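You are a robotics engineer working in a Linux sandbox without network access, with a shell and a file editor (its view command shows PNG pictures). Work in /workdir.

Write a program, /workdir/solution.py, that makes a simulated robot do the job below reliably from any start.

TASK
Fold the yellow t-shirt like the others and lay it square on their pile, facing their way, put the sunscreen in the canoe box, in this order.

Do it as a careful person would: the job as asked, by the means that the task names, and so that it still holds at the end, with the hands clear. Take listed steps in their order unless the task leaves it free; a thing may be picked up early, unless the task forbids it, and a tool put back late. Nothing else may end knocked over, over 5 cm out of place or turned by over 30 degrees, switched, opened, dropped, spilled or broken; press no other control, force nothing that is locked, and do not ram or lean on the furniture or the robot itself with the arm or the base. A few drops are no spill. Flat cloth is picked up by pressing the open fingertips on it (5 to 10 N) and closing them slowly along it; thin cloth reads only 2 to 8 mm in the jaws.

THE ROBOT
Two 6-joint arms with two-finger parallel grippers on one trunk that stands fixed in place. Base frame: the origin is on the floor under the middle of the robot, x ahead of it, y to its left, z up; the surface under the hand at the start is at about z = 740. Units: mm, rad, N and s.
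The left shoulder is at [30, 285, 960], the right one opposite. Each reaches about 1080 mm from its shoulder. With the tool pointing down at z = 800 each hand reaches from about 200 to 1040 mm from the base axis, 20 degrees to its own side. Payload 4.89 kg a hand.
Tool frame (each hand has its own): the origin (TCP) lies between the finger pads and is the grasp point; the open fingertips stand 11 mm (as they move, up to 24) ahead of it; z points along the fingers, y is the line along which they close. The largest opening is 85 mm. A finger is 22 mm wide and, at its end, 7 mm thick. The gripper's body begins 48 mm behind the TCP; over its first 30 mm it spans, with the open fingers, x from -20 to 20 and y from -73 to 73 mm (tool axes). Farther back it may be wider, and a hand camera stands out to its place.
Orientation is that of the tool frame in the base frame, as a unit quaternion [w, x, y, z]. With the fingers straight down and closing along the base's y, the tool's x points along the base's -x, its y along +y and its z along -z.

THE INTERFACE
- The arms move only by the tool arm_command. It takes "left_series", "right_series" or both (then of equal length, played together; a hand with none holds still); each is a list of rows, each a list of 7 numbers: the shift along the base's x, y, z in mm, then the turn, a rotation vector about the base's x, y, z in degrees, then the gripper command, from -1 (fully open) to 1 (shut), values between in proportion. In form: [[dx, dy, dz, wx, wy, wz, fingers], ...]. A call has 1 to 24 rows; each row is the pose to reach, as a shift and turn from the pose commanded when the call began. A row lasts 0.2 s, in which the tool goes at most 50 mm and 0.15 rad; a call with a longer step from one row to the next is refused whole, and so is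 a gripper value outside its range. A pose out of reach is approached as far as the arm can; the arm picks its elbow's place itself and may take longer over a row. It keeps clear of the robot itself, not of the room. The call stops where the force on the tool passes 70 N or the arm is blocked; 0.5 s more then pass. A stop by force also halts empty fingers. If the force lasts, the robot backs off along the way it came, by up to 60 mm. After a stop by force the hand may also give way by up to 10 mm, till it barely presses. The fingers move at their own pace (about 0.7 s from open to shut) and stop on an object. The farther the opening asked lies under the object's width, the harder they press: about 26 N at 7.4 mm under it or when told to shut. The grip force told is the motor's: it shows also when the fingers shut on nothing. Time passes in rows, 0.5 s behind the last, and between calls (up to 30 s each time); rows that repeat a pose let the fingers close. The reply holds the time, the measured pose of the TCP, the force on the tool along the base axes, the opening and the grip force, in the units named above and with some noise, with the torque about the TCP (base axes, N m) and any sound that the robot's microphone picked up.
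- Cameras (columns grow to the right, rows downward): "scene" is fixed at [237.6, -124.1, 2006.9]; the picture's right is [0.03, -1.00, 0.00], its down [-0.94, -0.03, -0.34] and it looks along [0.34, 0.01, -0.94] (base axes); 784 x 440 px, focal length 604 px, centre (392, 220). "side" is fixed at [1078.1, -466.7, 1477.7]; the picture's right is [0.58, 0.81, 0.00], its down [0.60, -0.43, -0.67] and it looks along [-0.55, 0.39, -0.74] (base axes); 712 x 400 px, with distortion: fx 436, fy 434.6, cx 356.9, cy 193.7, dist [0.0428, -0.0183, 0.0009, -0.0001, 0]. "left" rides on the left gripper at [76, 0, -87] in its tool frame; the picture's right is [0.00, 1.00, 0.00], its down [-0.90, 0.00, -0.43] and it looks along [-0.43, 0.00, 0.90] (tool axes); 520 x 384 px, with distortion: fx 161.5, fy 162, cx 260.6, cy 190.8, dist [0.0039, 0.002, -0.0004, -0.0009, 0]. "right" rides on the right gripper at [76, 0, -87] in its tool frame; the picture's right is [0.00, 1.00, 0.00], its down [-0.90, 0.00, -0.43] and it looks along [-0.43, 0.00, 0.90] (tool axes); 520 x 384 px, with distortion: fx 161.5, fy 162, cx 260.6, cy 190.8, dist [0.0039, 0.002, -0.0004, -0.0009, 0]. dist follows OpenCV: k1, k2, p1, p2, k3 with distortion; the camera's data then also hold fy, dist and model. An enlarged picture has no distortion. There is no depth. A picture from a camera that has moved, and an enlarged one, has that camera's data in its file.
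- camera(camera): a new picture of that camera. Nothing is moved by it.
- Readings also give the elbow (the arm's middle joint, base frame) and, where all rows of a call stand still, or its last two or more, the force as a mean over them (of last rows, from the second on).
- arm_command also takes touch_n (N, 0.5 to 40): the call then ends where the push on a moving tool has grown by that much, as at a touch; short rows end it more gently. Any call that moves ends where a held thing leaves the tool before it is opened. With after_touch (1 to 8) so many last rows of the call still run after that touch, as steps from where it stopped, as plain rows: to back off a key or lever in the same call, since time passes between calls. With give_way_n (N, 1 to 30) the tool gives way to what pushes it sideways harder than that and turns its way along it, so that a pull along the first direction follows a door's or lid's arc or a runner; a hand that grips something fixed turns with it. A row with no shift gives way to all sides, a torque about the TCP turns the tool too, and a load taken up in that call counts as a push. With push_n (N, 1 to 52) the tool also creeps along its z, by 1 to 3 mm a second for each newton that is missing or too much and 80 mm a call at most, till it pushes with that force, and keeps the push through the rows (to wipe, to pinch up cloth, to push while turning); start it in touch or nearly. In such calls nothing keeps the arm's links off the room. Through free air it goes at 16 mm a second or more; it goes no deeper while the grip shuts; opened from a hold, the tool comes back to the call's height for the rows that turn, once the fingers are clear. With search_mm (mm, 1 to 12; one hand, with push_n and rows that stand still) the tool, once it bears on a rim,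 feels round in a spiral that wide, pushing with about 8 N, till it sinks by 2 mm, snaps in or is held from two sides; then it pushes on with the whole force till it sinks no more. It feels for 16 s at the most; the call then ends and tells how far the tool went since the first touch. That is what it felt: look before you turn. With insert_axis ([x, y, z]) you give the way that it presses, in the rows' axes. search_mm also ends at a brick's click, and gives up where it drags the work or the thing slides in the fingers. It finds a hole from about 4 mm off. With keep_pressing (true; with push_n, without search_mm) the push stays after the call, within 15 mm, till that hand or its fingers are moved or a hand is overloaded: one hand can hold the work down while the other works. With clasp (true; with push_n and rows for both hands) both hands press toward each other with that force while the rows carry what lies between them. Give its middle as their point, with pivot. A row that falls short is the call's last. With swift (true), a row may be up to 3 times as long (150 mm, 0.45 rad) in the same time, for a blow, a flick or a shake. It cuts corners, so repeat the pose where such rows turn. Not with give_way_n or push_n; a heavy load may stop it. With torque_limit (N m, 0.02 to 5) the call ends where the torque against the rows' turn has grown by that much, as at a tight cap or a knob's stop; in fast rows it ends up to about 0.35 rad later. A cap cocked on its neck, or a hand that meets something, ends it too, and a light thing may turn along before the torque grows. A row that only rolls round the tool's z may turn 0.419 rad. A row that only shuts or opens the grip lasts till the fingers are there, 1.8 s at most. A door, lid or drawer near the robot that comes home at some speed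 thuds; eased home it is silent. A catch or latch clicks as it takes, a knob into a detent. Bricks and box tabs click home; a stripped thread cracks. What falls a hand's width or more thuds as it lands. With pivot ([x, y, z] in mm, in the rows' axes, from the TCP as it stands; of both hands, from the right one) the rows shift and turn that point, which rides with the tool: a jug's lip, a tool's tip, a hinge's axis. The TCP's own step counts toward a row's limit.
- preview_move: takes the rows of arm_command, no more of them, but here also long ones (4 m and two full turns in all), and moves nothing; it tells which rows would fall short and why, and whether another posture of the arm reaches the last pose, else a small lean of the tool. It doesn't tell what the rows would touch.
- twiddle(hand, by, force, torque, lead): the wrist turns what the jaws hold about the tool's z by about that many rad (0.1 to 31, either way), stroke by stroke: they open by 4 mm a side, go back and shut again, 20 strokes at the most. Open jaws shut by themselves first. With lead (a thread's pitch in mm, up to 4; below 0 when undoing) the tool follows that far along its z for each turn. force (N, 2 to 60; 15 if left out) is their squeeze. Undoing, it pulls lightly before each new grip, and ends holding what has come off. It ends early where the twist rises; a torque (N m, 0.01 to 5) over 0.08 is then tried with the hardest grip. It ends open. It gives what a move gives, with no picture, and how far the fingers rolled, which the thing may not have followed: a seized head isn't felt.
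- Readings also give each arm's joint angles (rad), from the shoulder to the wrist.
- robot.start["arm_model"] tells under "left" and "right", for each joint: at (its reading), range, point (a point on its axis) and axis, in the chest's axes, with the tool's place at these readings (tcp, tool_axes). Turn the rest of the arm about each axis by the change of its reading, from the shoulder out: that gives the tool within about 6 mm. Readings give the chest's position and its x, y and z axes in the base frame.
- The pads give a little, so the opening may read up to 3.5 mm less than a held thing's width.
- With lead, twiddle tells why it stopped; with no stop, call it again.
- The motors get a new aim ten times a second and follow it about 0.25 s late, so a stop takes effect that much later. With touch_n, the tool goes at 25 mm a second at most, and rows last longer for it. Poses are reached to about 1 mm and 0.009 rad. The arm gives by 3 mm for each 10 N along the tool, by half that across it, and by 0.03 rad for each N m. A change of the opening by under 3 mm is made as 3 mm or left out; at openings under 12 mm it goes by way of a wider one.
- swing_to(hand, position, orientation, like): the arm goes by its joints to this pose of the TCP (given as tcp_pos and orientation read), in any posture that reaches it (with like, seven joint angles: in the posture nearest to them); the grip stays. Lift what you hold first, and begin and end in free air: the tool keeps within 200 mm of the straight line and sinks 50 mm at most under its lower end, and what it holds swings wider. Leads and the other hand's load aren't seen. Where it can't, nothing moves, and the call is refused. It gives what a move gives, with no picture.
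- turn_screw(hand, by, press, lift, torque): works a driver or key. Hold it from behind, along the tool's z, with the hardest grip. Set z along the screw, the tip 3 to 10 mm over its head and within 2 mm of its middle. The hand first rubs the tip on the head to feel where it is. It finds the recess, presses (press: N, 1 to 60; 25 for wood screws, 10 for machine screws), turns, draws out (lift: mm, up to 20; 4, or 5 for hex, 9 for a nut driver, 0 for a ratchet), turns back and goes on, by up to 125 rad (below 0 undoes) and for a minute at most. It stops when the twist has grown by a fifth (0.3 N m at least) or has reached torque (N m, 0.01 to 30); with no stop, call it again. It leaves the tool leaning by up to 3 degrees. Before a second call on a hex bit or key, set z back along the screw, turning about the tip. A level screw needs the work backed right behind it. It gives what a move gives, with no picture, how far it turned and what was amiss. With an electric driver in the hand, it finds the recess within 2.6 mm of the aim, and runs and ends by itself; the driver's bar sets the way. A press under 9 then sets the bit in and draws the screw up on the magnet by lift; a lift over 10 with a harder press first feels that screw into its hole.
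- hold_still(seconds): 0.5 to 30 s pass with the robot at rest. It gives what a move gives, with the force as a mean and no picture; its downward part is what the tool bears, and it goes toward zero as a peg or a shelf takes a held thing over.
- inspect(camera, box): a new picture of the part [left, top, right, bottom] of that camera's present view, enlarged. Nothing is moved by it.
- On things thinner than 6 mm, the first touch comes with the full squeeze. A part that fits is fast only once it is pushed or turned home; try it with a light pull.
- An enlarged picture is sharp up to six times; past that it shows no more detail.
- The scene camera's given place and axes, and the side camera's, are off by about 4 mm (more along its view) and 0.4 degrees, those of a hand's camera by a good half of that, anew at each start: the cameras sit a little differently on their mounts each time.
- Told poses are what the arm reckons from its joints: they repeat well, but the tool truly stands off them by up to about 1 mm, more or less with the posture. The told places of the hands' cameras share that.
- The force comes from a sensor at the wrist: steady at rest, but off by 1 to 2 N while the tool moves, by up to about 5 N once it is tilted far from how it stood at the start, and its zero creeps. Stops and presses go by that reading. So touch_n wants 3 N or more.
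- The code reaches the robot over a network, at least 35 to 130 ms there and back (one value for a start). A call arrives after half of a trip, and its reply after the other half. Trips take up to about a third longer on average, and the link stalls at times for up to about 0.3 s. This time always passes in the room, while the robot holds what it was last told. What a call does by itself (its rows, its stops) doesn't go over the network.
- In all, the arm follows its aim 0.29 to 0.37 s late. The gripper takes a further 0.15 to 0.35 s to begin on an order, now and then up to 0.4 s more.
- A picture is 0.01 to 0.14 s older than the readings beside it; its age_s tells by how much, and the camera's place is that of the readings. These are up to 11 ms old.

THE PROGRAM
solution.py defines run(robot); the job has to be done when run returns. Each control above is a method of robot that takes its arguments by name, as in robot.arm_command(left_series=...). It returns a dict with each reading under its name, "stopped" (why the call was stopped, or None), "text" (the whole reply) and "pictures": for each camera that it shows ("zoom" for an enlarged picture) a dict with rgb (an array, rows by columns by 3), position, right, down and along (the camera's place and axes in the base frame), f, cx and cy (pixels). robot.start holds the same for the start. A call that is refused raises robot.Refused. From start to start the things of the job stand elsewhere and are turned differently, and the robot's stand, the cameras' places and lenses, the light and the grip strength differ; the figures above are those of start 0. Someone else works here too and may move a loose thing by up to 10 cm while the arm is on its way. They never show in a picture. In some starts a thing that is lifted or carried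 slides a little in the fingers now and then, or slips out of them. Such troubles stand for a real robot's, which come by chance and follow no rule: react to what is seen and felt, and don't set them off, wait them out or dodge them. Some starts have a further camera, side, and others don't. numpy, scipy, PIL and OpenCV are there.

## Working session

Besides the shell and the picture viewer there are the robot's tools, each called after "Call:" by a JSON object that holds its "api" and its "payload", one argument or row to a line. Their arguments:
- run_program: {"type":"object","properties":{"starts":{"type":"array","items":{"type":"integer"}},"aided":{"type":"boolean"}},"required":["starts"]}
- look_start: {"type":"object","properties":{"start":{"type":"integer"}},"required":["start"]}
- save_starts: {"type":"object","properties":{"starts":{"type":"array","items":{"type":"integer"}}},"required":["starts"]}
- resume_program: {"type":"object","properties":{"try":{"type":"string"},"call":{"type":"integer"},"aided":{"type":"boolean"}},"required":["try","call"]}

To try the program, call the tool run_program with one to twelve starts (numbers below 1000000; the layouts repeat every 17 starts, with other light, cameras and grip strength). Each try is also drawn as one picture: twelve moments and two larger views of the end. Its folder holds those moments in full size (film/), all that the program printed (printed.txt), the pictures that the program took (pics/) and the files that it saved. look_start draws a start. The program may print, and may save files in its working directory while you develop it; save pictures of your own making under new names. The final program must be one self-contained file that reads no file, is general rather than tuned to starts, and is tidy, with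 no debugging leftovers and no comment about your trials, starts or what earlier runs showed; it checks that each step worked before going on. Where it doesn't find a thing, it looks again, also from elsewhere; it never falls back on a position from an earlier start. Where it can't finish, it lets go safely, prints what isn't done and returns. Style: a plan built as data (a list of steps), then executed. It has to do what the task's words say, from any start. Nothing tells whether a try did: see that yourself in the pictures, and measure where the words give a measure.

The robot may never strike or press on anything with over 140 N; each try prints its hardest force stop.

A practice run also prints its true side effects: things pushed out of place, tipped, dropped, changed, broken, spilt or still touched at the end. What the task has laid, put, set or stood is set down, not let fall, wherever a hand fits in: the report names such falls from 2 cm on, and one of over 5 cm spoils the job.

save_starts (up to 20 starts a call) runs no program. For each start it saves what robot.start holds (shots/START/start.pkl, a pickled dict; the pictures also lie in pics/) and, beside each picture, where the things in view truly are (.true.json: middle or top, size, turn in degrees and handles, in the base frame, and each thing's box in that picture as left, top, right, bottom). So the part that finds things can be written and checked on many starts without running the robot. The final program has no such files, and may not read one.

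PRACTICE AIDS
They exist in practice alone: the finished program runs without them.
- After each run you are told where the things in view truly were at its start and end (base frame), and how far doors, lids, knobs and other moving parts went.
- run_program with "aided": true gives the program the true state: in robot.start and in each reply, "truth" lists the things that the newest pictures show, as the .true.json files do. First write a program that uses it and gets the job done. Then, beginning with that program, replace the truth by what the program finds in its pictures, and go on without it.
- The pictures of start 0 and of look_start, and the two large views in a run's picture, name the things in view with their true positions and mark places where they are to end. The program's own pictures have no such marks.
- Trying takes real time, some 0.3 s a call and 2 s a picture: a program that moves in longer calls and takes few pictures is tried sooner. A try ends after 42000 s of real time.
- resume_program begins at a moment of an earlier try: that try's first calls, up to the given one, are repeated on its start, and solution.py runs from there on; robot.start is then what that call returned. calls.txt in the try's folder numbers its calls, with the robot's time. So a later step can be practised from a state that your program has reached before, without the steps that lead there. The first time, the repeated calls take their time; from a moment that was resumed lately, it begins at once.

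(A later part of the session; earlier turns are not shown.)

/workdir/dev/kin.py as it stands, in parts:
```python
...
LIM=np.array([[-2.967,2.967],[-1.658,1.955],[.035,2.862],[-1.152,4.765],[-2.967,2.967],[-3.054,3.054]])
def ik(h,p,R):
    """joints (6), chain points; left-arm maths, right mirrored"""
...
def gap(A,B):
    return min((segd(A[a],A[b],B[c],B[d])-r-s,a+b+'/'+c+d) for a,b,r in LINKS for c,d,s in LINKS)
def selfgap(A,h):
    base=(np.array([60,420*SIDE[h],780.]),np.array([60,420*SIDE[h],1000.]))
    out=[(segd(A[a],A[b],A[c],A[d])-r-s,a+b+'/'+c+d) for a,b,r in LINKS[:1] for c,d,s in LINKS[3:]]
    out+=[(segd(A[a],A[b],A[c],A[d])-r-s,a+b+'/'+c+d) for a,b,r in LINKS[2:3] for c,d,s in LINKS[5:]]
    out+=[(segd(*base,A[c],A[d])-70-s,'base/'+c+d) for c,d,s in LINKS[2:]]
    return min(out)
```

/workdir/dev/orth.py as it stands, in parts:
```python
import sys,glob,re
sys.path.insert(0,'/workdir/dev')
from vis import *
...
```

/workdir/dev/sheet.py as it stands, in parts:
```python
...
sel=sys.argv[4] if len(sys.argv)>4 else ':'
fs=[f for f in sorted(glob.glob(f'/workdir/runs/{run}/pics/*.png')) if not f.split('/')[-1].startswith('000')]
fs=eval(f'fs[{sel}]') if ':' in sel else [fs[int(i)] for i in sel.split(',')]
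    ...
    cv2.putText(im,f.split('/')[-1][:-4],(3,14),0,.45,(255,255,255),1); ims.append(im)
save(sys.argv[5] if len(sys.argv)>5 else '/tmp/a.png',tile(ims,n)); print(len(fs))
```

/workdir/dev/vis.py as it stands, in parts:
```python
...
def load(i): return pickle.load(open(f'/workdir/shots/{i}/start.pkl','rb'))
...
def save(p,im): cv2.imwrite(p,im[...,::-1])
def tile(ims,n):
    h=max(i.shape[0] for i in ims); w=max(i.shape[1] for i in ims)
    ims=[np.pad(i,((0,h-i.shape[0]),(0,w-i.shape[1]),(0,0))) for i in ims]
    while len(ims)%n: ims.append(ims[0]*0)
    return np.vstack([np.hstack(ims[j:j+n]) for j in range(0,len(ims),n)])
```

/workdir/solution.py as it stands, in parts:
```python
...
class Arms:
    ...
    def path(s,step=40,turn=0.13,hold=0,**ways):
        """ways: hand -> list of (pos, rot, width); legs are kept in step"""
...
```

```bash
cd /workdir
cat > dev/m0.py <<'E'
import cv2
import numpy as np
from scipy.spatial.transform import Rotation

HANDS = ("left", "right")
SIDE = {"left": 1, "right": -1}
TABLE = 740.0                   # height of the table top
TIP = 24.0                      # nearly shut fingertips, ahead of the TCP
CAMERA = np.array([76.0, 0.0, -87.0])   # hand camera, in the tool frame
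OPEN = 85.0


class Trouble(Exception):
    """A step cannot go on."""


# ---------------------------------------------------------------- geometry

def vec(*parts):
    return np.array(parts, float)


def unit(v):
    return v / np.linalg.norm(v)


def ray(degrees):
    return vec(np.cos(np.radians(degrees)), np.sin(np.radians(degrees)))


def bearing(v):
    return float(np.degrees(np.arctan2(v[1], v[0])))


def wrap(degrees):
    return (degrees + 180.0) % 360.0 - 180.0


class Frame:
    """A place on the table with a heading: u runs along it, v to its left."""

    def __init__(self, origin, heading):
        self.origin, self.heading = np.array(origin, float), float(heading)
        self.u, self.v = ray(heading), ray(heading + 90)

    def at(self, u, v):
        return self.origin + u * self.u + v * self.v

    def local(self, points):
        return (points - self.origin) @ np.stack([self.u, self.v], 1)


class Pose:
    """A hand's pose: its fingertips' place and height over the table, its yaw (at 0 the
    fingers close along y), the lean of its body (degrees toward x, y) and its opening."""

    def __init__(self, xy, height, yaw, width=None, lean=(0, 0)):
        self.xy, self.height, self.yaw = np.array(xy, float), float(height), float(yaw)
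        self.width, self.lean = width, np.array(lean, float)

    def but(self, **changes):
        return Pose(**{**vars(self), **changes})

    def rotation(self):
        tilt = Rotation.from_rotvec(np.radians([-self.lean[1], self.lean[0], 0]))
        return tilt * Rotation.from_euler("yz", [180, self.yaw], degrees=True)

    def tcp(self):
        return vec(*self.xy, TABLE + self.height) - self.rotation().apply([0, 0, TIP])

    def toward(self, other, part):
        return Pose(**{key: value + (getattr(other, key) - value) * part
                       for key, value in vars(self).items()})


def arm_base(hand):
    return vec(60, 420 * SIDE[hand], 960)


def arm_geometry(hand, pose):
    """The arm's azimuth at a pose, and the distance from its shoulder to its wrist."""
    z = pose.rotation().apply([0, 0, 1])
    wrist = pose.tcp() - 242 * z - arm_base(hand)
    offset = np.arcsin(min(1.0, 134 / np.linalg.norm(wrist[:2])))
    azimuth = bearing(wrist) + SIDE[hand] * np.degrees(offset)
    ahead, aside = vec(*ray(azimuth), 0), vec(*ray(azimuth + 90), 0)
    wrist = wrist - 100 * unit(np.cross(z, aside))
    return azimuth, float(np.hypot(wrist @ ahead, wrist[2]))


def within_reach(hand, pose, toward=None):
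    """The pose, leaning as little further (toward the arm's base) as the reach needs."""
    if toward is None:
        toward = unit(arm_base(hand)[:2] - pose.xy)
    for degrees in range(50):
        for sign in (1, -1):
            leaning = pose.but(lean=pose.lean + sign * degrees * toward)
            if 165 < arm_geometry(hand, leaning)[1] < 795:
                return leaning
    raise Trouble("a place is out of the %s hand's reach" % hand)


def unwound(hand, pose):
    """The pose with its yaw counted the way round that the wrist can roll."""
    azimuth = arm_geometry(hand, pose)[0]
    return pose.but(yaw=azimuth + wrap(pose.yaw - azimuth))


# ---------------------------------------------------------------- the arms

class Arms:
    """Moves the hands through poses and keeps the newest readings."""

    def __init__(self, robot):
        self.robot, self.reading = robot, robot.start
        self.asked = {h: self.width(h) if self.squeeze(h) < 2 else 0.0 for h in HANDS}

    def width(self, hand):
        return self.reading[hand + "_width"]

    def squeeze(self, hand):
        return self.reading[hand + "_grasp_force"]

    def pose(self, hand):
        w, x, y, z = self.reading[hand + "_orientation"]
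        rotation = Rotation.from_quat([x, y, z, w])
        up = -rotation.apply([0, 0, 1])
        lean = ray(bearing(up)) * np.degrees(np.arccos(min(1.0, up[2])))
        tips = np.array(self.reading[hand + "_tcp_pos"]) - TIP * up
        pose = Pose(tips[:2], tips[2] - TABLE, 0, self.asked[hand], lean)
        level = Rotation.from_rotvec(np.radians([lean[1], -lean[0], 0])) * rotation
        return unwound(hand, pose.but(yaw=bearing(level.apply([0, 1, 0])) - 90))

    def play(self, tracks, **options):
        """Sends one row for each pose of the hands' tracks, which are equally long."""
        for first in range(0, len(next(iter(tracks.values()))), 24):
            series = {}
            for hand, track in tracks.items():
                now, rows = self.pose(hand), track[first:first + 24]
                series[hand + "_series"] = [
                    [*(row.tcp() - now.tcp()).tolist(),
                     *(row.rotation() * now.rotation().inv()).as_rotvec(degrees=True).tolist(),
                     float(np.clip(1 - 2 * row.width / OPEN, -1, 1))] for row in rows]
                self.asked[hand] = rows[-1].width
            self.reading = self.robot.arm_command(**series, **options)
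            if options:
                continue
            for hand, track in tracks.items():
                goal = track[first:first + 24][-1]
                miss = np.linalg.norm(self.pose(hand).tcp() - goal.tcp())
                if self.reading["stopped"] or miss > 12:
                    raise Trouble("the %s hand did not get through (%s)"
                                  % (hand, self.reading["stopped"] or "it fell short"))

    def move(self, step=44, **ways):
        """Takes the hands through their lists of poses, leg by leg together."""
        now = {hand: self.pose(hand) for hand in ways}
        tracks = {hand: [] for hand in ways}
        for leg in range(max(map(len, ways.values()))):
            goals, rows = {}, 1
            for hand, way in ways.items():
                goal = unwound(hand, within_reach(hand, way[min(leg, len(way) - 1)]))
                goals[hand] = goal.but(width=now[hand].width) if goal.width is None else goal
                turn = np.hypot(goal.yaw - now[hand].yaw, np.linalg.norm(goal.lean - now[hand].lean))
                rows = max(rows, np.linalg.norm(goal.tcp() - now[hand].tcp()) / step, turn / 7.5)
            rows = int(np.ceil(rows))
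            for hand in ways:
                tracks[hand] += [now[hand].toward(goals[hand], (k + 1) / rows) for k in range(rows)]
            now = goals
        self.play(tracks)

    def set_fingers(self, hands, widths, **options):
        self.play({h: [self.pose(h).but(width=w) for w in widths] for h in hands}, **options)
E
cat > dev/s1.py <<'E'
def viewpose(hand,xy,height,yaw):
    d=ray(yaw)
    return Pose(np.array(xy)+d*(76-0.1*height),height-111,yaw,OPEN)
def run(robot):
    A=Arms(robot)
    pic=lambda h: robot.camera(camera=h)
    zoom=lambda h,b: robot.inspect(camera=h,box=b)
    A.move(left=[viewpose('left',(680,110),500,-90)],right=[viewpose('right',(720,-330),420,0)])
    pic('left'); zoom('left',[110,0,410,222]); pic('right'); zoom('right',[110,0,410,222])
    A.move(left=[viewpose('left',(740,540),400,0)],right=[viewpose('right',(740,-200),400,0)])
    pic('left'); r=zoom('left',[110,0,410,222]); pic('right'); zoom('right',[110,0,410,222])
    T={t['name']:t for t in sorted(robot.camera(camera='left')['truth'],key=lambda t:t.get('centre',[0,0,0])[2])}
    T.update({t['name']:t for t in robot.camera(camera='right')['truth'] if 'folded' not in t['name']})
    import json; json.dump(T,open('truth.json','w'))
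    A.move(left=[viewpose('left',T['folded yellow t-shirt']['centre'][:2],300,0)],right=[viewpose('right',T['sunscreen']['centre'][:2],300,0)])
    zoom('left',[110,0,410,222]); zoom('right',[110,0,410,222])
    A.move(right=[viewpose('right',T['canoe box']['centre'][:2],300,0)])
    zoom('right',[110,0,410,222])
E
cat dev/m0.py dev/s1.py > solution.py
cat > dev/fake.py <<'E'
"""kinematic stand-in for the robot: checks row limits, joint limits and gaps between the arms"""
import sys,pickle; sys.path.insert(0,'/workdir/dev')
import numpy as np, kin
from scipy.spatial.transform import Rotation as Rot
class Fake:
    class Refused(Exception): pass
    def __init__(s,i=0,quiet=False):
        s.start=pickle.load(open(f'/workdir/shots/{i}/start.pkl','rb')); s.r=dict(s.start); s.t=0; s.tag=''; s.quiet=quiet; s.worst={}; s.q={}
    def pr(s,h):
        w,x,y,z=s.r[h+'_orientation']; return np.array(s.r[h+'_tcp_pos']),Rot.from_quat([x,y,z,w])
    def note(s,k,v,info=''):
        k=(s.tag,k)
        if k not in s.worst or v<s.worst[k][0]: s.worst[k]=(round(float(v),2),info)
    def arm_command(s,left_series=None,right_series=None,**kw):
        ser={'left':left_series,'right':right_series}; p0={h:s.pr(h) for h in ser}; cur=dict(p0); s.r=dict(s.r)
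        n=len(left_series or right_series); assert 1<=n<=24
        if left_series and right_series: assert len(left_series)==len(right_series)
        for i in range(n):
            P={}
            for h,rows in ser.items():
                if rows:
                    r=rows[i]; p=p0[h][0]+r[:3]; R=Rot.from_rotvec(r[3:6],degrees=True)*p0[h][1]
                    s.note('step',50-np.linalg.norm(p-cur[h][0])); s.note('turn',.15-(R*cur[h][1].inv()).magnitude())
                    cur[h]=(p,R); w=(1-r[6])/2*85
                    s.r[h+'_width']=max(w,3.3); s.r[h+'_grasp_force']=25 if w<1 else 0
                q,P[h],d=kin.ik(h,*cur[h])
                s.note('reach',815-d,h); m=np.minimum(q-kin.LIM[:,0],kin.LIM[:,1]-q); m[2]=kin.LIM[2,1]-q[2]
                if h in s.q and abs(q[5]-s.q[h][5])>1: s.note('joint',-9,h+' wraps')
                s.q[h]=q
                s.note('joint',m.min(),f'{h} j{m.argmin()}'); g=kin.selfgap(P[h],h); s.note('self',g[0],h+' '+g[1])
                s.note('low',min(P[h][k][2] for k in ('cam','fl','w2','w1','w0'))-740,h)
            g=kin.gap(P['left'],P['right']); s.note('gap',g[0],g[1])
        for h in ser:
            p,R=cur[h]; q=R.as_quat(); s.r[h+'_tcp_pos']=p.tolist(); s.r[h+'_orientation']=[q[3],q[0],q[1],q[2]]
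        s.t+=n*.2+.5; s.r['clock']=s.t; s.r['stopped']=None
        return s.r
    def camera(s,camera): return dict(s.r,truth=s.truth())
    def inspect(s,camera,box): return dict(s.r,truth=s.truth(),pictures={'zoom':None})
    def truth(s): return []
    def report(s,lim=dict(step=0,turn=0,reach=8,joint=.05,self=15,gap=30,low=50)):
        return {k:v for k,v in s.worst.items() if v[0]<lim[k[1]]}
E
cd /tmp; python3 - <<'E'
import sys; sys.path.insert(0,'/workdir/dev')
from fake import *
exec(open('/workdir/solution.py').read())
for i in range(17):
    F=Fake(i); F.truth=lambda:[dict(name='folded yellow t-shirt',centre=[850,630,771]),dict(name='sunscreen',centre=[915,-194,789]),dict(name='canoe box',centre=[928,-329,767])]
    run(F); print(i,F.start['left_tcp_pos'],F.start['right_tcp_pos'],F.start['chest position'],F.report(),round(F.t))
E
```

```text
0 [627.6, 158.5, 1001.9] [556.9, -396.8, 1003.9] [-0.0, 0.1, 959.9] {} 9
1 [554.0, 80.8, 1082.1] [576.1, -383.5, 1018.5] [-0.0, -0.2, 959.9] {} 9
2 [651.8, 267.2, 990.9] [361.2, -647.6, 1070.0] [0.1, -0.2, 960.1] {} 9
3 [624.8, 236.1, 1052.9] [635.0, -421.3, 1050.7] [0.1, 0.1, 960.0] {} 9
4 [672.3, 227.4, 1015.5] [634.2, -402.2, 1075.3] [0.0, -0.0, 960.2] {} 9
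5 [556.6, 253.0, 1060.6] [628.3, -315.7, 1079.5] [0.0, -0.0, 960.0] {} 9
6 [626.8, 212.0, 982.7] [589.0, -327.1, 978.5] [0.0, 0.2, 960.0] {} 9
7 [544.3, 134.2, 998.1] [587.7, -299.8, 990.8] [-0.1, -0.1, 960.1] {} 9
8 [590.8, 269.3, 1076.4] [620.2, -249.5, 1021.5] [-0.1, 0.1, 960.0] {} 9
9 [540.9, 148.3, 1054.3] [619.8, -267.5, 1048.5] [-0.1, 0.0, 960.1] {} 9
10 [660.8, 311.7, 1006.5] [598.8, -242.9, 1016.4] [-0.1, 0.0, 960.0] {} 9
11 [593.1, 193.8, 1034.6] [661.0, -329.9, 1029.0] [0.0, 0.1, 960.1] {} 9
12 [558.1, 249.7, 974.6] [517.7, -214.4, 1073.8] [-0.1, -0.0, 960.1] {} 9
13 [583.5, 207.2, 993.2] [621.1, -282.3, 1006.4] [-0.0, -0.1, 960.0] {} 9
14 [538.2, 155.8, 1078.6] [674.0, -386.3, 1078.2] [0.1, -0.1, 960.1] {} 9
15 [711.9, 346.0, 1009.8] [704.0, -300.1, 996.9] [-0.1, -0.1, 960.0] {} 9
16 [635.1, 318.6, 1052.1] [684.2, -244.3, 985.3] [0.0, 0.0, 960.1] {} 9
```

Call:
{"api": "run_program", "payload": {
  "starts": [0,1,2,3,4,5,6,7,8],
  "aided": true
}}

```text
start 0: the program ran to its end; ended at 11 s after 17 calls; force stops 0; side effects: none; picture: runs/009_start0/film.png
truly, at the start (base frame, mm): yellow t-shirt middle [712.0, 75.0, 742.0], its own corners (two of the hem, then the upper outer ends) [[932.0, -106.0, 742.0], [954.0, 226.0, 742.0], [614.0, 335.0, 743.0], [581.0, -169.0, 743.0]], the middle of its top edge [509.0, 89.0, 742.0], 100% lying open; sunscreen middle [809.0, -384.0, 789.0], turned 96.0 degrees; camp box top [642.0, -328.0, 744.0], turned 67.0 degrees; canoe box middle [642.0, -328.0, 767.0], turned 67.0 degrees; folded yellow t-shirt middle [720.0, 508.0, 771.0], turned 103.0 degrees; folded yellow t-shirt middle [721.0, 499.0, 750.0], turned 100.0 degrees
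truly, at the end (base frame, mm): yellow t-shirt middle [712.0, 75.0, 742.0], its own corners (two of the hem, then the upper outer ends) [[932.0, -106.0, 742.0], [954.0, 226.0, 742.0], [614.0, 335.0, 743.0], [581.0, -169.0, 743.0]], the middle of its top edge [509.0, 89.0, 742.0], 100% lying open; sunscreen middle [809.0, -384.0, 789.0], turned 96.0 degrees; camp box top [642.0, -328.0, 744.0], turned 67.0 degrees; folded yellow t-shirt middle [720.0, 508.0, 771.0], turned 103.0 degrees; canoe box middle [642.0, -328.0, 767.0], turned 67.0 degrees; folded yellow t-shirt middle [721.0, 499.0, 750.0], turned 100.0 degrees

start 1: the program ran to its end; ended at 11 s after 17 calls; force stops 0; side effects: none; picture: runs/009_start1/film.png
truly, at the start (base frame, mm): yellow t-shirt middle [757.0, 36.0, 742.0], its own corners (two of the hem, then the upper outer ends) [[993.0, -125.0, 742.0], [984.0, 208.0, 742.0], [636.0, 285.0, 743.0], [649.0, -219.0, 743.0]], the middle of its top edge [554.0, 31.0, 742.0], 100% lying open; sunscreen middle [861.0, -320.0, 789.0], turned 175.0 degrees; camp box top [640.0, -336.0, 744.0], turned 116.0 degrees; canoe box middle [640.0, -336.0, 767.0], turned 116.0 degrees
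truly, at the end (base frame, mm): yellow t-shirt middle [757.0, 36.0, 742.0], its own corners (two of the hem, then the upper outer ends) [[993.0, -125.0, 742.0], [984.0, 208.0, 742.0], [636.0, 285.0, 743.0], [649.0, -219.0, 743.0]], the middle of its top edge [554.0, 31.0, 742.0], 100% lying open; sunscreen middle [861.0, -320.0, 789.0], turned 175.0 degrees; camp box top [640.0, -336.0, 744.0], turned 116.0 degrees; folded yellow t-shirt middle [827.0, 484.0, 771.0], turned 98.0 degrees; canoe box middle [640.0, -336.0, 767.0], turned 116.0 degrees; folded yellow t-shirt middle [827.0, 475.0, 750.0], turned 96.0 degrees

start 2: the program ran to its end; ended at 14 s after 17 calls; force stops 0; side effects: none; picture: runs/009_start2/film.png
truly, at the start (base frame, mm): yellow t-shirt middle [623.0, 131.0, 742.0], its own corners (two of the hem, then the upper outer ends) [[851.0, -40.0, 742.0], [858.0, 293.0, 742.0], [513.0, 386.0, 743.0], [503.0, -119.0, 743.0]], the middle of its top edge [420.0, 135.0, 742.0], 100% lying open; sunscreen middle [871.0, -297.0, 789.0], turned -50.0 degrees; camp box top [648.0, -282.0, 744.0], turned 84.0 degrees; folded yellow t-shirt middle [732.0, 560.0, 771.0], turned 109.0 degrees; folded yellow t-shirt middle [734.0, 554.0, 750.0], turned 106.0 degrees
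truly, at the end (base frame, mm): yellow t-shirt middle [623.0, 131.0, 742.0], its own corners (two of the hem, then the upper outer ends) [[851.0, -40.0, 742.0], [858.0, 293.0, 742.0], [513.0, 386.0, 743.0], [503.0, -119.0, 743.0]], the middle of its top edge [420.0, 135.0, 742.0], 100% lying open; sunscreen middle [871.0, -297.0, 789.0], turned -50.0 degrees; camp box top [648.0, -282.0, 744.0], turned 84.0 degrees; folded yellow t-shirt middle [732.0, 560.0, 771.0], turned 109.0 degrees; canoe box middle [648.0, -282.0, 767.0], turned 84.0 degrees; folded yellow t-shirt middle [734.0, 554.0, 750.0], turned 106.0 degrees

start 3: the program ran to its end; ended at 12 s after 17 calls; force stops 0; side effects: none; picture: runs/009_start3/film.png
truly, at the start (base frame, mm): yellow t-shirt middle [680.0, 74.0, 742.0], its own corners (two of the hem, then the upper outer ends) [[928.0, -66.0, 742.0], [892.0, 265.0, 742.0], [539.0, 313.0, 743.0], [593.0, -189.0, 743.0]], the middle of its top edge [478.0, 52.0, 742.0], 100% lying open; sunscreen middle [845.0, -298.0, 789.0], turned -3.0 degrees; camp box top [583.0, -265.0, 744.0], turned 168.0 degrees; canoe box middle [583.0, -265.0, 767.0], turned 168.0 degrees; folded yellow t-shirt middle [666.0, 519.0, 771.0], turned 98.0 degrees; folded yellow t-shirt middle [666.0, 511.0, 750.0], turned 95.0 degrees
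truly, at the end (base frame, mm): yellow t-shirt middle [680.0, 74.0, 742.0], its own corners (two of the hem, then the upper outer ends) [[928.0, -66.0, 742.0], [892.0, 265.0, 742.0], [539.0, 313.0, 743.0], [593.0, -189.0, 743.0]], the middle of its top edge [478.0, 52.0, 742.0], 100% lying open; sunscreen middle [845.0, -298.0, 789.0], turned -3.0 degrees; camp box top [583.0, -265.0, 744.0], turned 168.0 degrees; folded yellow t-shirt middle [666.0, 519.0, 771.0], turned 98.0 degrees; canoe box middle [583.0, -265.0, 767.0], turned 168.0 degrees; folded yellow t-shirt middle [666.0, 511.0, 750.0], turned 95.0 degrees

start 4: the program ran to its end; ended at 11 s after 17 calls; force stops 0; side effects: none; picture: runs/009_start4/film.png
truly, at the start (base frame, mm): yellow t-shirt middle [677.0, 131.0, 742.0], its own corners (two of the hem, then the upper outer ends) [[900.0, -46.0, 742.0], [916.0, 286.0, 742.0], [575.0, 389.0, 743.0], [550.0, -115.0, 743.0]], the middle of its top edge [474.0, 141.0, 742.0], 100% lying open; sunscreen middle [798.0, -317.0, 789.0], turned -120.0 degrees; camp box top [640.0, -203.0, 744.0], turned 79.0 degrees; canoe box middle [640.0, -203.0, 767.0], turned 79.0 degrees; folded yellow t-shirt middle [686.0, 573.0, 771.0], turned 77.0 degrees; folded yellow t-shirt middle [687.0, 572.0, 750.0], turned 75.0 degrees
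truly, at the end (base frame, mm): yellow t-shirt middle [677.0, 131.0, 742.0], its own corners (two of the hem, then the upper outer ends) [[900.0, -46.0, 742.0], [916.0, 286.0, 742.0], [575.0, 389.0, 743.0], [550.0, -115.0, 743.0]], the middle of its top edge [474.0, 141.0, 742.0], 100% lying open; sunscreen middle [798.0, -317.0, 789.0], turned -120.0 degrees; camp box top [640.0, -203.0, 744.0], turned 79.0 degrees; folded yellow t-shirt middle [686.0, 573.0, 771.0], turned 77.0 degrees; canoe box middle [640.0, -203.0, 767.0], turned 79.0 degrees; folded yellow t-shirt middle [687.0, 572.0, 750.0], turned 75.0 degrees

start 5: the program ran to its end; ended at 11 s after 17 calls; force stops 0; side effects: none; picture: runs/009_start5/film.png
truly, at the start (base frame, mm): yellow t-shirt middle [761.0, 128.0, 742.0], its own corners (two of the hem, then the upper outer ends) [[992.0, -39.0, 742.0], [993.0, 294.0, 742.0], [647.0, 381.0, 743.0], [646.0, -124.0, 743.0]], the middle of its top edge [558.0, 128.0, 742.0], 100% lying open; sunscreen middle [857.0, -145.0, 789.0], turned 126.0 degrees; camp box top [749.0, -275.0, 744.0], turned 82.0 degrees; canoe box middle [749.0, -275.0, 767.0], turned 82.0 degrees
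truly, at the end (base frame, mm): yellow t-shirt middle [761.0, 128.0, 742.0], its own corners (two of the hem, then the upper outer ends) [[992.0, -39.0, 742.0], [993.0, 294.0, 742.0], [647.0, 381.0, 743.0], [646.0, -124.0, 743.0]], the middle of its top edge [558.0, 128.0, 742.0], 100% lying open; sunscreen middle [857.0, -145.0, 789.0], turned 126.0 degrees; camp box top [749.0, -275.0, 744.0], turned 82.0 degrees; folded yellow t-shirt middle [823.0, 571.0, 771.0], turned 84.0 degrees; canoe box middle [749.0, -275.0, 767.0], turned 82.0 degrees; folded yellow t-shirt middle [825.0, 573.0, 750.0], turned 82.0 degrees

start 6: the program ran to its end; ended at 13 s after 17 calls; force stops 0; side effects: none; picture: runs/009_start6/film.png
truly, at the start (base frame, mm): yellow t-shirt middle [782.0, 145.0, 742.0], its own corners (two of the hem, then the upper outer ends) [[1013.0, -22.0, 742.0], [1013.0, 311.0, 742.0], [667.0, 397.0, 743.0], [667.0, -107.0, 743.0]], the middle of its top edge [579.0, 145.0, 742.0], 100% lying open; sunscreen middle [866.0, -50.0, 789.0], turned -96.0 degrees; camp box top [793.0, -311.0, 744.0], turned 137.0 degrees; canoe box middle [793.0, -311.0, 767.0], turned 137.0 degrees
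truly, at the end (base frame, mm): yellow t-shirt middle [782.0, 145.0, 742.0], its own corners (two of the hem, then the upper outer ends) [[1013.0, -22.0, 742.0], [1013.0, 311.0, 742.0], [667.0, 397.0, 743.0], [667.0, -107.0, 743.0]], the middle of its top edge [579.0, 145.0, 742.0], 100% lying open; sunscreen middle [866.0, -50.0, 789.0], turned -96.0 degrees; camp box top [793.0, -311.0, 744.0], turned 137.0 degrees; folded yellow t-shirt middle [846.0, 557.0, 771.0], turned 72.0 degrees; canoe box middle [793.0, -311.0, 767.0], turned 137.0 degrees; folded yellow t-shirt middle [848.0, 552.0, 750.0], turned 70.0 degrees

start 7: the program ran to its end; ended at 11 s after 17 calls; force stops 0; side effects: none; picture: runs/009_start7/film.png
truly, at the start (base frame, mm): yellow t-shirt middle [711.0, 76.0, 742.0], its own corners (two of the hem, then the upper outer ends) [[942.0, -91.0, 742.0], [943.0, 242.0, 742.0], [597.0, 328.0, 743.0], [596.0, -176.0, 743.0]], the middle of its top edge [508.0, 76.0, 742.0], 100% lying open; sunscreen middle [862.0, -310.0, 789.0], turned 86.0 degrees; camp box top [722.0, -338.0, 744.0], turned 57.0 degrees; canoe box middle [722.0, -338.0, 767.0], turned 57.0 degrees
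truly, at the end (base frame, mm): yellow t-shirt middle [711.0, 76.0, 742.0], its own corners (two of the hem, then the upper outer ends) [[942.0, -91.0, 742.0], [943.0, 242.0, 742.0], [597.0, 328.0, 743.0], [596.0, -176.0, 743.0]], the middle of its top edge [508.0, 76.0, 742.0], 100% lying open; sunscreen middle [862.0, -310.0, 789.0], turned 86.0 degrees; camp box top [722.0, -338.0, 744.0], turned 57.0 degrees; folded yellow t-shirt middle [749.0, 481.0, 771.0], turned 89.0 degrees; canoe box middle [722.0, -338.0, 767.0], turned 57.0 degrees; folded yellow t-shirt middle [751.0, 480.0, 750.0], turned 87.0 degrees

start 8: the program ran to its end; ended at 11 s after 17 calls; force stops 0; side effects: none; picture: runs/009_start8/film.png
truly, at the start (base frame, mm): yellow t-shirt middle [659.0, 127.0, 742.0], its own corners (two of the hem, then the upper outer ends) [[887.0, -45.0, 742.0], [894.0, 288.0, 742.0], [550.0, 382.0, 743.0], [539.0, -123.0, 743.0]], the middle of its top edge [456.0, 132.0, 742.0], 100% lying open; sunscreen middle [814.0, -218.0, 789.0], turned -75.0 degrees; camp box top [642.0, -264.0, 744.0], turned 53.0 degrees; canoe box middle [642.0, -264.0, 767.0], turned 53.0 degrees
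truly, at the end (base frame, mm): yellow t-shirt middle [659.0, 127.0, 742.0], its own corners (two of the hem, then the upper outer ends) [[887.0, -45.0, 742.0], [894.0, 288.0, 742.0], [550.0, 382.0, 743.0], [539.0, -123.0, 743.0]], the middle of its top edge [456.0, 132.0, 742.0], 100% lying open; sunscreen middle [814.0, -218.0, 789.0], turned -75.0 degrees; camp box top [642.0, -264.0, 744.0], turned 53.0 degrees; folded yellow t-shirt middle [775.0, 550.0, 771.0], turned 96.0 degrees; canoe box middle [642.0, -264.0, 767.0], turned 53.0 degrees; folded yellow t-shirt middle [775.0, 543.0, 750.0], turned 93.0 degrees
```

Call:
{"api": "run_program", "payload": {
  "starts": [9,10,11,12,13,14,15,16],
  "aided": true
}}

```text
start 9: the program ran to its end; ended at 11 s after 17 calls; force stops 0; side effects: none; picture: runs/010_start9/film.png
truly, at the start (base frame, mm): yellow t-shirt middle [782.0, 145.0, 742.0], its own corners (two of the hem, then the upper outer ends) [[1013.0, -22.0, 742.0], [1013.0, 311.0, 742.0], [667.0, 397.0, 743.0], [667.0, -107.0, 743.0]], the middle of its top edge [579.0, 145.0, 742.0], 100% lying open; sunscreen middle [878.0, -295.0, 789.0], turned 168.0 degrees; camp box top [702.0, -264.0, 744.0], turned 80.0 degrees; canoe box middle [702.0, -264.0, 767.0], turned 80.0 degrees
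truly, at the end (base frame, mm): yellow t-shirt middle [782.0, 145.0, 742.0], its own corners (two of the hem, then the upper outer ends) [[1013.0, -22.0, 742.0], [1013.0, 311.0, 742.0], [667.0, 397.0, 743.0], [667.0, -107.0, 743.0]], the middle of its top edge [579.0, 145.0, 742.0], 100% lying open; sunscreen middle [878.0, -295.0, 789.0], turned 168.0 degrees; camp box top [702.0, -264.0, 744.0], turned 80.0 degrees; folded yellow t-shirt middle [759.0, 538.0, 771.0], turned 76.0 degrees; canoe box middle [702.0, -264.0, 767.0], turned 80.0 degrees; folded yellow t-shirt middle [761.0, 536.0, 750.0], turned 73.0 degrees

start 10: the program ran to its end; ended at 14 s after 17 calls; force stops 0; side effects: none; picture: runs/010_start10/film.png
truly, at the start (base frame, mm): yellow t-shirt middle [701.0, 140.0, 742.0], its own corners (two of the hem, then the upper outer ends) [[927.0, -34.0, 742.0], [938.0, 299.0, 742.0], [595.0, 396.0, 743.0], [578.0, -108.0, 743.0]], the middle of its top edge [498.0, 147.0, 742.0], 100% lying open; sunscreen middle [830.0, -222.0, 789.0], turned 8.0 degrees; camp box top [686.0, -182.0, 744.0], turned 99.0 degrees; canoe box middle [686.0, -182.0, 767.0], turned 99.0 degrees; folded yellow t-shirt middle [708.0, 589.0, 771.0], turned 62.0 degrees; folded yellow t-shirt middle [710.0, 581.0, 750.0], turned 60.0 degrees
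truly, at the end (base frame, mm): yellow t-shirt middle [701.0, 140.0, 742.0], its own corners (two of the hem, then the upper outer ends) [[927.0, -34.0, 742.0], [938.0, 299.0, 742.0], [595.0, 396.0, 743.0], [578.0, -108.0, 743.0]], the middle of its top edge [498.0, 147.0, 742.0], 100% lying open; sunscreen middle [830.0, -222.0, 789.0], turned 8.0 degrees; camp box top [686.0, -182.0, 744.0], turned 99.0 degrees; folded yellow t-shirt middle [708.0, 589.0, 771.0], turned 62.0 degrees; canoe box middle [686.0, -182.0, 767.0], turned 99.0 degrees; folded yellow t-shirt middle [710.0, 581.0, 750.0], turned 60.0 degrees

start 11: the program ran to its end; ended at 12 s after 17 calls; force stops 0; side effects: none; picture: runs/010_start11/film.png
truly, at the start (base frame, mm): yellow t-shirt middle [682.0, 145.0, 742.0], its own corners (two of the hem, then the upper outer ends) [[913.0, -22.0, 742.0], [913.0, 311.0, 742.0], [567.0, 397.0, 743.0], [567.0, -107.0, 743.0]], the middle of its top edge [479.0, 145.0, 742.0], 100% lying open; sunscreen middle [885.0, -176.0, 789.0], turned 127.0 degrees; camp box top [643.0, -234.0, 744.0], turned 78.0 degrees; canoe box middle [643.0, -234.0, 767.0], turned 78.0 degrees; folded yellow t-shirt middle [769.0, 512.0, 771.0], turned 84.0 degrees
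truly, at the end (base frame, mm): yellow t-shirt middle [682.0, 145.0, 742.0], its own corners (two of the hem, then the upper outer ends) [[913.0, -22.0, 742.0], [913.0, 311.0, 742.0], [567.0, 397.0, 743.0], [567.0, -107.0, 743.0]], the middle of its top edge [479.0, 145.0, 742.0], 100% lying open; sunscreen middle [885.0, -176.0, 789.0], turned 127.0 degrees; camp box top [643.0, -234.0, 744.0], turned 78.0 degrees; folded yellow t-shirt middle [769.0, 512.0, 771.0], turned 84.0 degrees; canoe box middle [643.0, -234.0, 767.0], turned 78.0 degrees; folded yellow t-shirt middle [770.0, 514.0, 750.0], turned 81.0 degrees

start 12: the program ran to its end; ended at 10 s after 17 calls; force stops 0; side effects: none; picture: runs/010_start12/film.png
truly, at the start (base frame, mm): yellow t-shirt middle [752.0, 120.0, 742.0], its own corners (two of the hem, then the upper outer ends) [[975.0, -58.0, 742.0], [992.0, 275.0, 742.0], [650.0, 378.0, 743.0], [625.0, -126.0, 743.0]], the middle of its top edge [549.0, 131.0, 742.0], 100% lying open; sunscreen middle [898.0, -146.0, 789.0], turned -101.0 degrees; camp box top [782.0, -200.0, 744.0], turned 93.0 degrees; canoe box middle [782.0, -200.0, 767.0], turned 93.0 degrees; folded yellow t-shirt middle [749.0, 552.0, 771.0], turned 81.0 degrees; folded yellow t-shirt middle [751.0, 554.0, 750.0], turned 78.0 degrees
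truly, at the end (base frame, mm): yellow t-shirt middle [752.0, 120.0, 742.0], its own corners (two of the hem, then the upper outer ends) [[975.0, -58.0, 742.0], [992.0, 275.0, 742.0], [650.0, 378.0, 743.0], [625.0, -126.0, 743.0]], the middle of its top edge [549.0, 131.0, 742.0], 100% lying open; sunscreen middle [898.0, -146.0, 789.0], turned -101.0 degrees; camp box top [782.0, -200.0, 744.0], turned 93.0 degrees; folded yellow t-shirt middle [749.0, 552.0, 771.0], turned 81.0 degrees; canoe box middle [782.0, -200.0, 767.0], turned 93.0 degrees; folded yellow t-shirt middle [751.0, 554.0, 750.0], turned 78.0 degrees

start 13: the program ran to its end; ended at 14 s after 17 calls; force stops 0; side effects: none; picture: runs/010_start13/film.png
truly, at the start (base frame, mm): yellow t-shirt middle [721.0, 121.0, 742.0], its own corners (two of the hem, then the upper outer ends) [[961.0, -33.0, 742.0], [943.0, 299.0, 742.0], [593.0, 367.0, 743.0], [620.0, -137.0, 743.0]], the middle of its top edge [518.0, 110.0, 742.0], 100% lying open; sunscreen middle [915.0, -194.0, 789.0], turned 93.0 degrees; camp box top [713.0, -243.0, 744.0], turned 86.0 degrees; canoe box middle [713.0, -243.0, 767.0], turned 86.0 degrees; folded yellow t-shirt middle [775.0, 541.0, 771.0], turned 86.0 degrees
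truly, at the end (base frame, mm): yellow t-shirt middle [721.0, 121.0, 742.0], its own corners (two of the hem, then the upper outer ends) [[961.0, -33.0, 742.0], [943.0, 299.0, 742.0], [593.0, 367.0, 743.0], [620.0, -137.0, 743.0]], the middle of its top edge [518.0, 110.0, 742.0], 100% lying open; sunscreen middle [915.0, -194.0, 789.0], turned 93.0 degrees; camp box top [713.0, -243.0, 744.0], turned 86.0 degrees; folded yellow t-shirt middle [775.0, 541.0, 771.0], turned 86.0 degrees; canoe box middle [713.0, -243.0, 767.0], turned 86.0 degrees; folded yellow t-shirt middle [777.0, 542.0, 750.0], turned 83.0 degrees

start 14: the program ran to its end; ended at 13 s after 17 calls; force stops 0; side effects: none; picture: runs/010_start14/film.png
truly, at the start (base frame, mm): yellow t-shirt middle [621.0, 131.0, 742.0], its own corners (two of the hem, then the upper outer ends) [[853.0, -35.0, 742.0], [852.0, 298.0, 742.0], [505.0, 383.0, 743.0], [507.0, -122.0, 743.0]], the middle of its top edge [418.0, 130.0, 742.0], 100% lying open; sunscreen middle [790.0, -114.0, 789.0], turned 151.0 degrees; camp box top [562.0, -265.0, 744.0], turned 116.0 degrees; canoe box middle [562.0, -265.0, 767.0], turned 116.0 degrees
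truly, at the end (base frame, mm): yellow t-shirt middle [621.0, 131.0, 742.0], its own corners (two of the hem, then the upper outer ends) [[853.0, -35.0, 742.0], [852.0, 298.0, 742.0], [505.0, 383.0, 743.0], [507.0, -122.0, 743.0]], the middle of its top edge [418.0, 130.0, 742.0], 100% lying open; sunscreen middle [790.0, -114.0, 789.0], turned 151.0 degrees; camp box top [562.0, -265.0, 744.0], turned 116.0 degrees; folded yellow t-shirt middle [751.0, 578.0, 771.0], turned 63.0 degrees; canoe box middle [562.0, -265.0, 767.0], turned 116.0 degrees; folded yellow t-shirt middle [753.0, 569.0, 750.0], turned 61.0 degrees

start 15: the program ran to its end; ended at 12 s after 17 calls; force stops 0; side effects: none; picture: runs/010_start15/film.png
truly, at the start (base frame, mm): yellow t-shirt middle [778.0, 130.0, 742.0], its own corners (two of the hem, then the upper outer ends) [[1003.0, -45.0, 742.0], [1015.0, 288.0, 742.0], [672.0, 387.0, 743.0], [654.0, -118.0, 743.0]], the middle of its top edge [575.0, 138.0, 742.0], 100% lying open; sunscreen middle [800.0, -82.0, 789.0], turned 87.0 degrees; camp box top [928.0, -329.0, 744.0], turned 95.0 degrees; folded yellow t-shirt middle [742.0, 559.0, 771.0], turned 103.0 degrees; canoe box middle [928.0, -329.0, 767.0], turned 95.0 degrees; folded yellow t-shirt middle [743.0, 550.0, 750.0], turned 100.0 degrees
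truly, at the end (base frame, mm): yellow t-shirt middle [778.0, 130.0, 742.0], its own corners (two of the hem, then the upper outer ends) [[1003.0, -45.0, 742.0], [1015.0, 288.0, 742.0], [672.0, 387.0, 743.0], [654.0, -118.0, 743.0]], the middle of its top edge [575.0, 138.0, 742.0], 100% lying open; sunscreen middle [800.0, -82.0, 789.0], turned 87.0 degrees; camp box top [928.0, -329.0, 744.0], turned 95.0 degrees; folded yellow t-shirt middle [742.0, 559.0, 771.0], turned 103.0 degrees; canoe box middle [928.0, -329.0, 767.0], turned 95.0 degrees; folded yellow t-shirt middle [743.0, 550.0, 750.0], turned 100.0 degrees

start 16: the program ran to its end; ended at 14 s after 17 calls; force stops 0; side effects: none; picture: runs/010_start16/film.png
truly, at the start (base frame, mm): yellow t-shirt middle [634.0, 132.0, 742.0], its own corners (two of the hem, then the upper outer ends) [[874.0, -23.0, 742.0], [857.0, 310.0, 742.0], [507.0, 378.0, 743.0], [532.0, -126.0, 743.0]], the middle of its top edge [431.0, 121.0, 742.0], 100% lying open; sunscreen middle [864.0, -102.0, 789.0], turned -129.0 degrees; camp box top [673.0, -278.0, 744.0], turned 109.0 degrees; canoe box middle [673.0, -278.0, 767.0], turned 109.0 degrees; folded yellow t-shirt middle [774.0, 521.0, 771.0], turned 79.0 degrees; folded yellow t-shirt middle [776.0, 522.0, 750.0], turned 77.0 degrees
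truly, at the end (base frame, mm): yellow t-shirt middle [634.0, 132.0, 742.0], its own corners (two of the hem, then the upper outer ends) [[874.0, -23.0, 742.0], [857.0, 310.0, 742.0], [507.0, 378.0, 743.0], [532.0, -126.0, 743.0]], the middle of its top edge [431.0, 121.0, 742.0], 100% lying open; sunscreen middle [864.0, -102.0, 789.0], turned -129.0 degrees; camp box top [673.0, -278.0, 744.0], turned 109.0 degrees; folded yellow t-shirt middle [774.0, 521.0, 771.0], turned 79.0 degrees; canoe box middle [673.0, -278.0, 767.0], turned 109.0 degrees; folded yellow t-shirt middle [776.0, 522.0, 750.0], turned 77.0 degrees
```

```bash
cd /workdir
python3 - <<'E'
import sys,glob,json
sys.path.insert(0,'dev')
from vis import *
L={}
for i in range(17):
    d=glob.glob(f'runs/0[01][09]_start{i}')[0]; T=json.load(open(d+'/truth.json'))
    s=json.load(open(f'shots/{i}/pics/000_scene.true.json'))['things']; s=[t for t in s if t['name']=='yellow t-shirt']
    s=s[0] if s else T['yellow t-shirt']
    L[i]=dict(shirt=s,pile=T['folded yellow t-shirt'],box=T['canoe box'],bottle=T['sunscreen'],dir=d)
json.dump(L,open('dev/layouts.json','w'))
fs=sorted(glob.glob(L[0]['dir']+'/pics/*.png')); print([(f.split('/')[-1],cv2.imread(f).shape) for f in fs])
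print(open(fs[5].replace('.png','.json')).read())
ims=[]
for i in (0,6,10,15):
    fs=[f for f in sorted(glob.glob(L[i]['dir']+'/pics/*.png')) if '/000_' not in f]
    for k in (0,2,4,9): ims.append(cv2.resize(cv2.imread(fs[k if k<9 else -2])[...,::-1],(460,340)))
save('/tmp/a.png',tile(ims,4))
E
```

```text
[('000_left.png', (384, 520, 3)), ('000_right.png', (384, 520, 3)), ('000_scene.png', (440, 784, 3)), ('000_side.png', (400, 712, 3)), ('002_left.png', (384, 520, 3)), ('003_zoom.png', (385, 520, 3)), ('004_right.png', (384, 520, 3)), ('005_zoom.png', (385, 520, 3)), ('008_left.png', (384, 520, 3)), ('009_zoom.png', (385, 520, 3)), ('010_right.png', (384, 520, 3)), ('011_zoom.png', (385, 520, 3)), ('012_left.png', (384, 520, 3)), ('013_right.png', (384, 520, 3)), ('015_zoom.png', (385, 520, 3)), ('016_zoom.png', (385, 520, 3)), ('018_zoom.png', (385, 520, 3))]
{"position": [679.0, 159.9, 1239.9], "right": [1.0, -0.0031, 0.0013], "down": [-0.0034, -0.9033, 0.429], "along": [-0.0001, -0.429, -0.9033], "f": 281.3, "cx": 260.3, "cy": 329.3, "age_s": 0.017}
```

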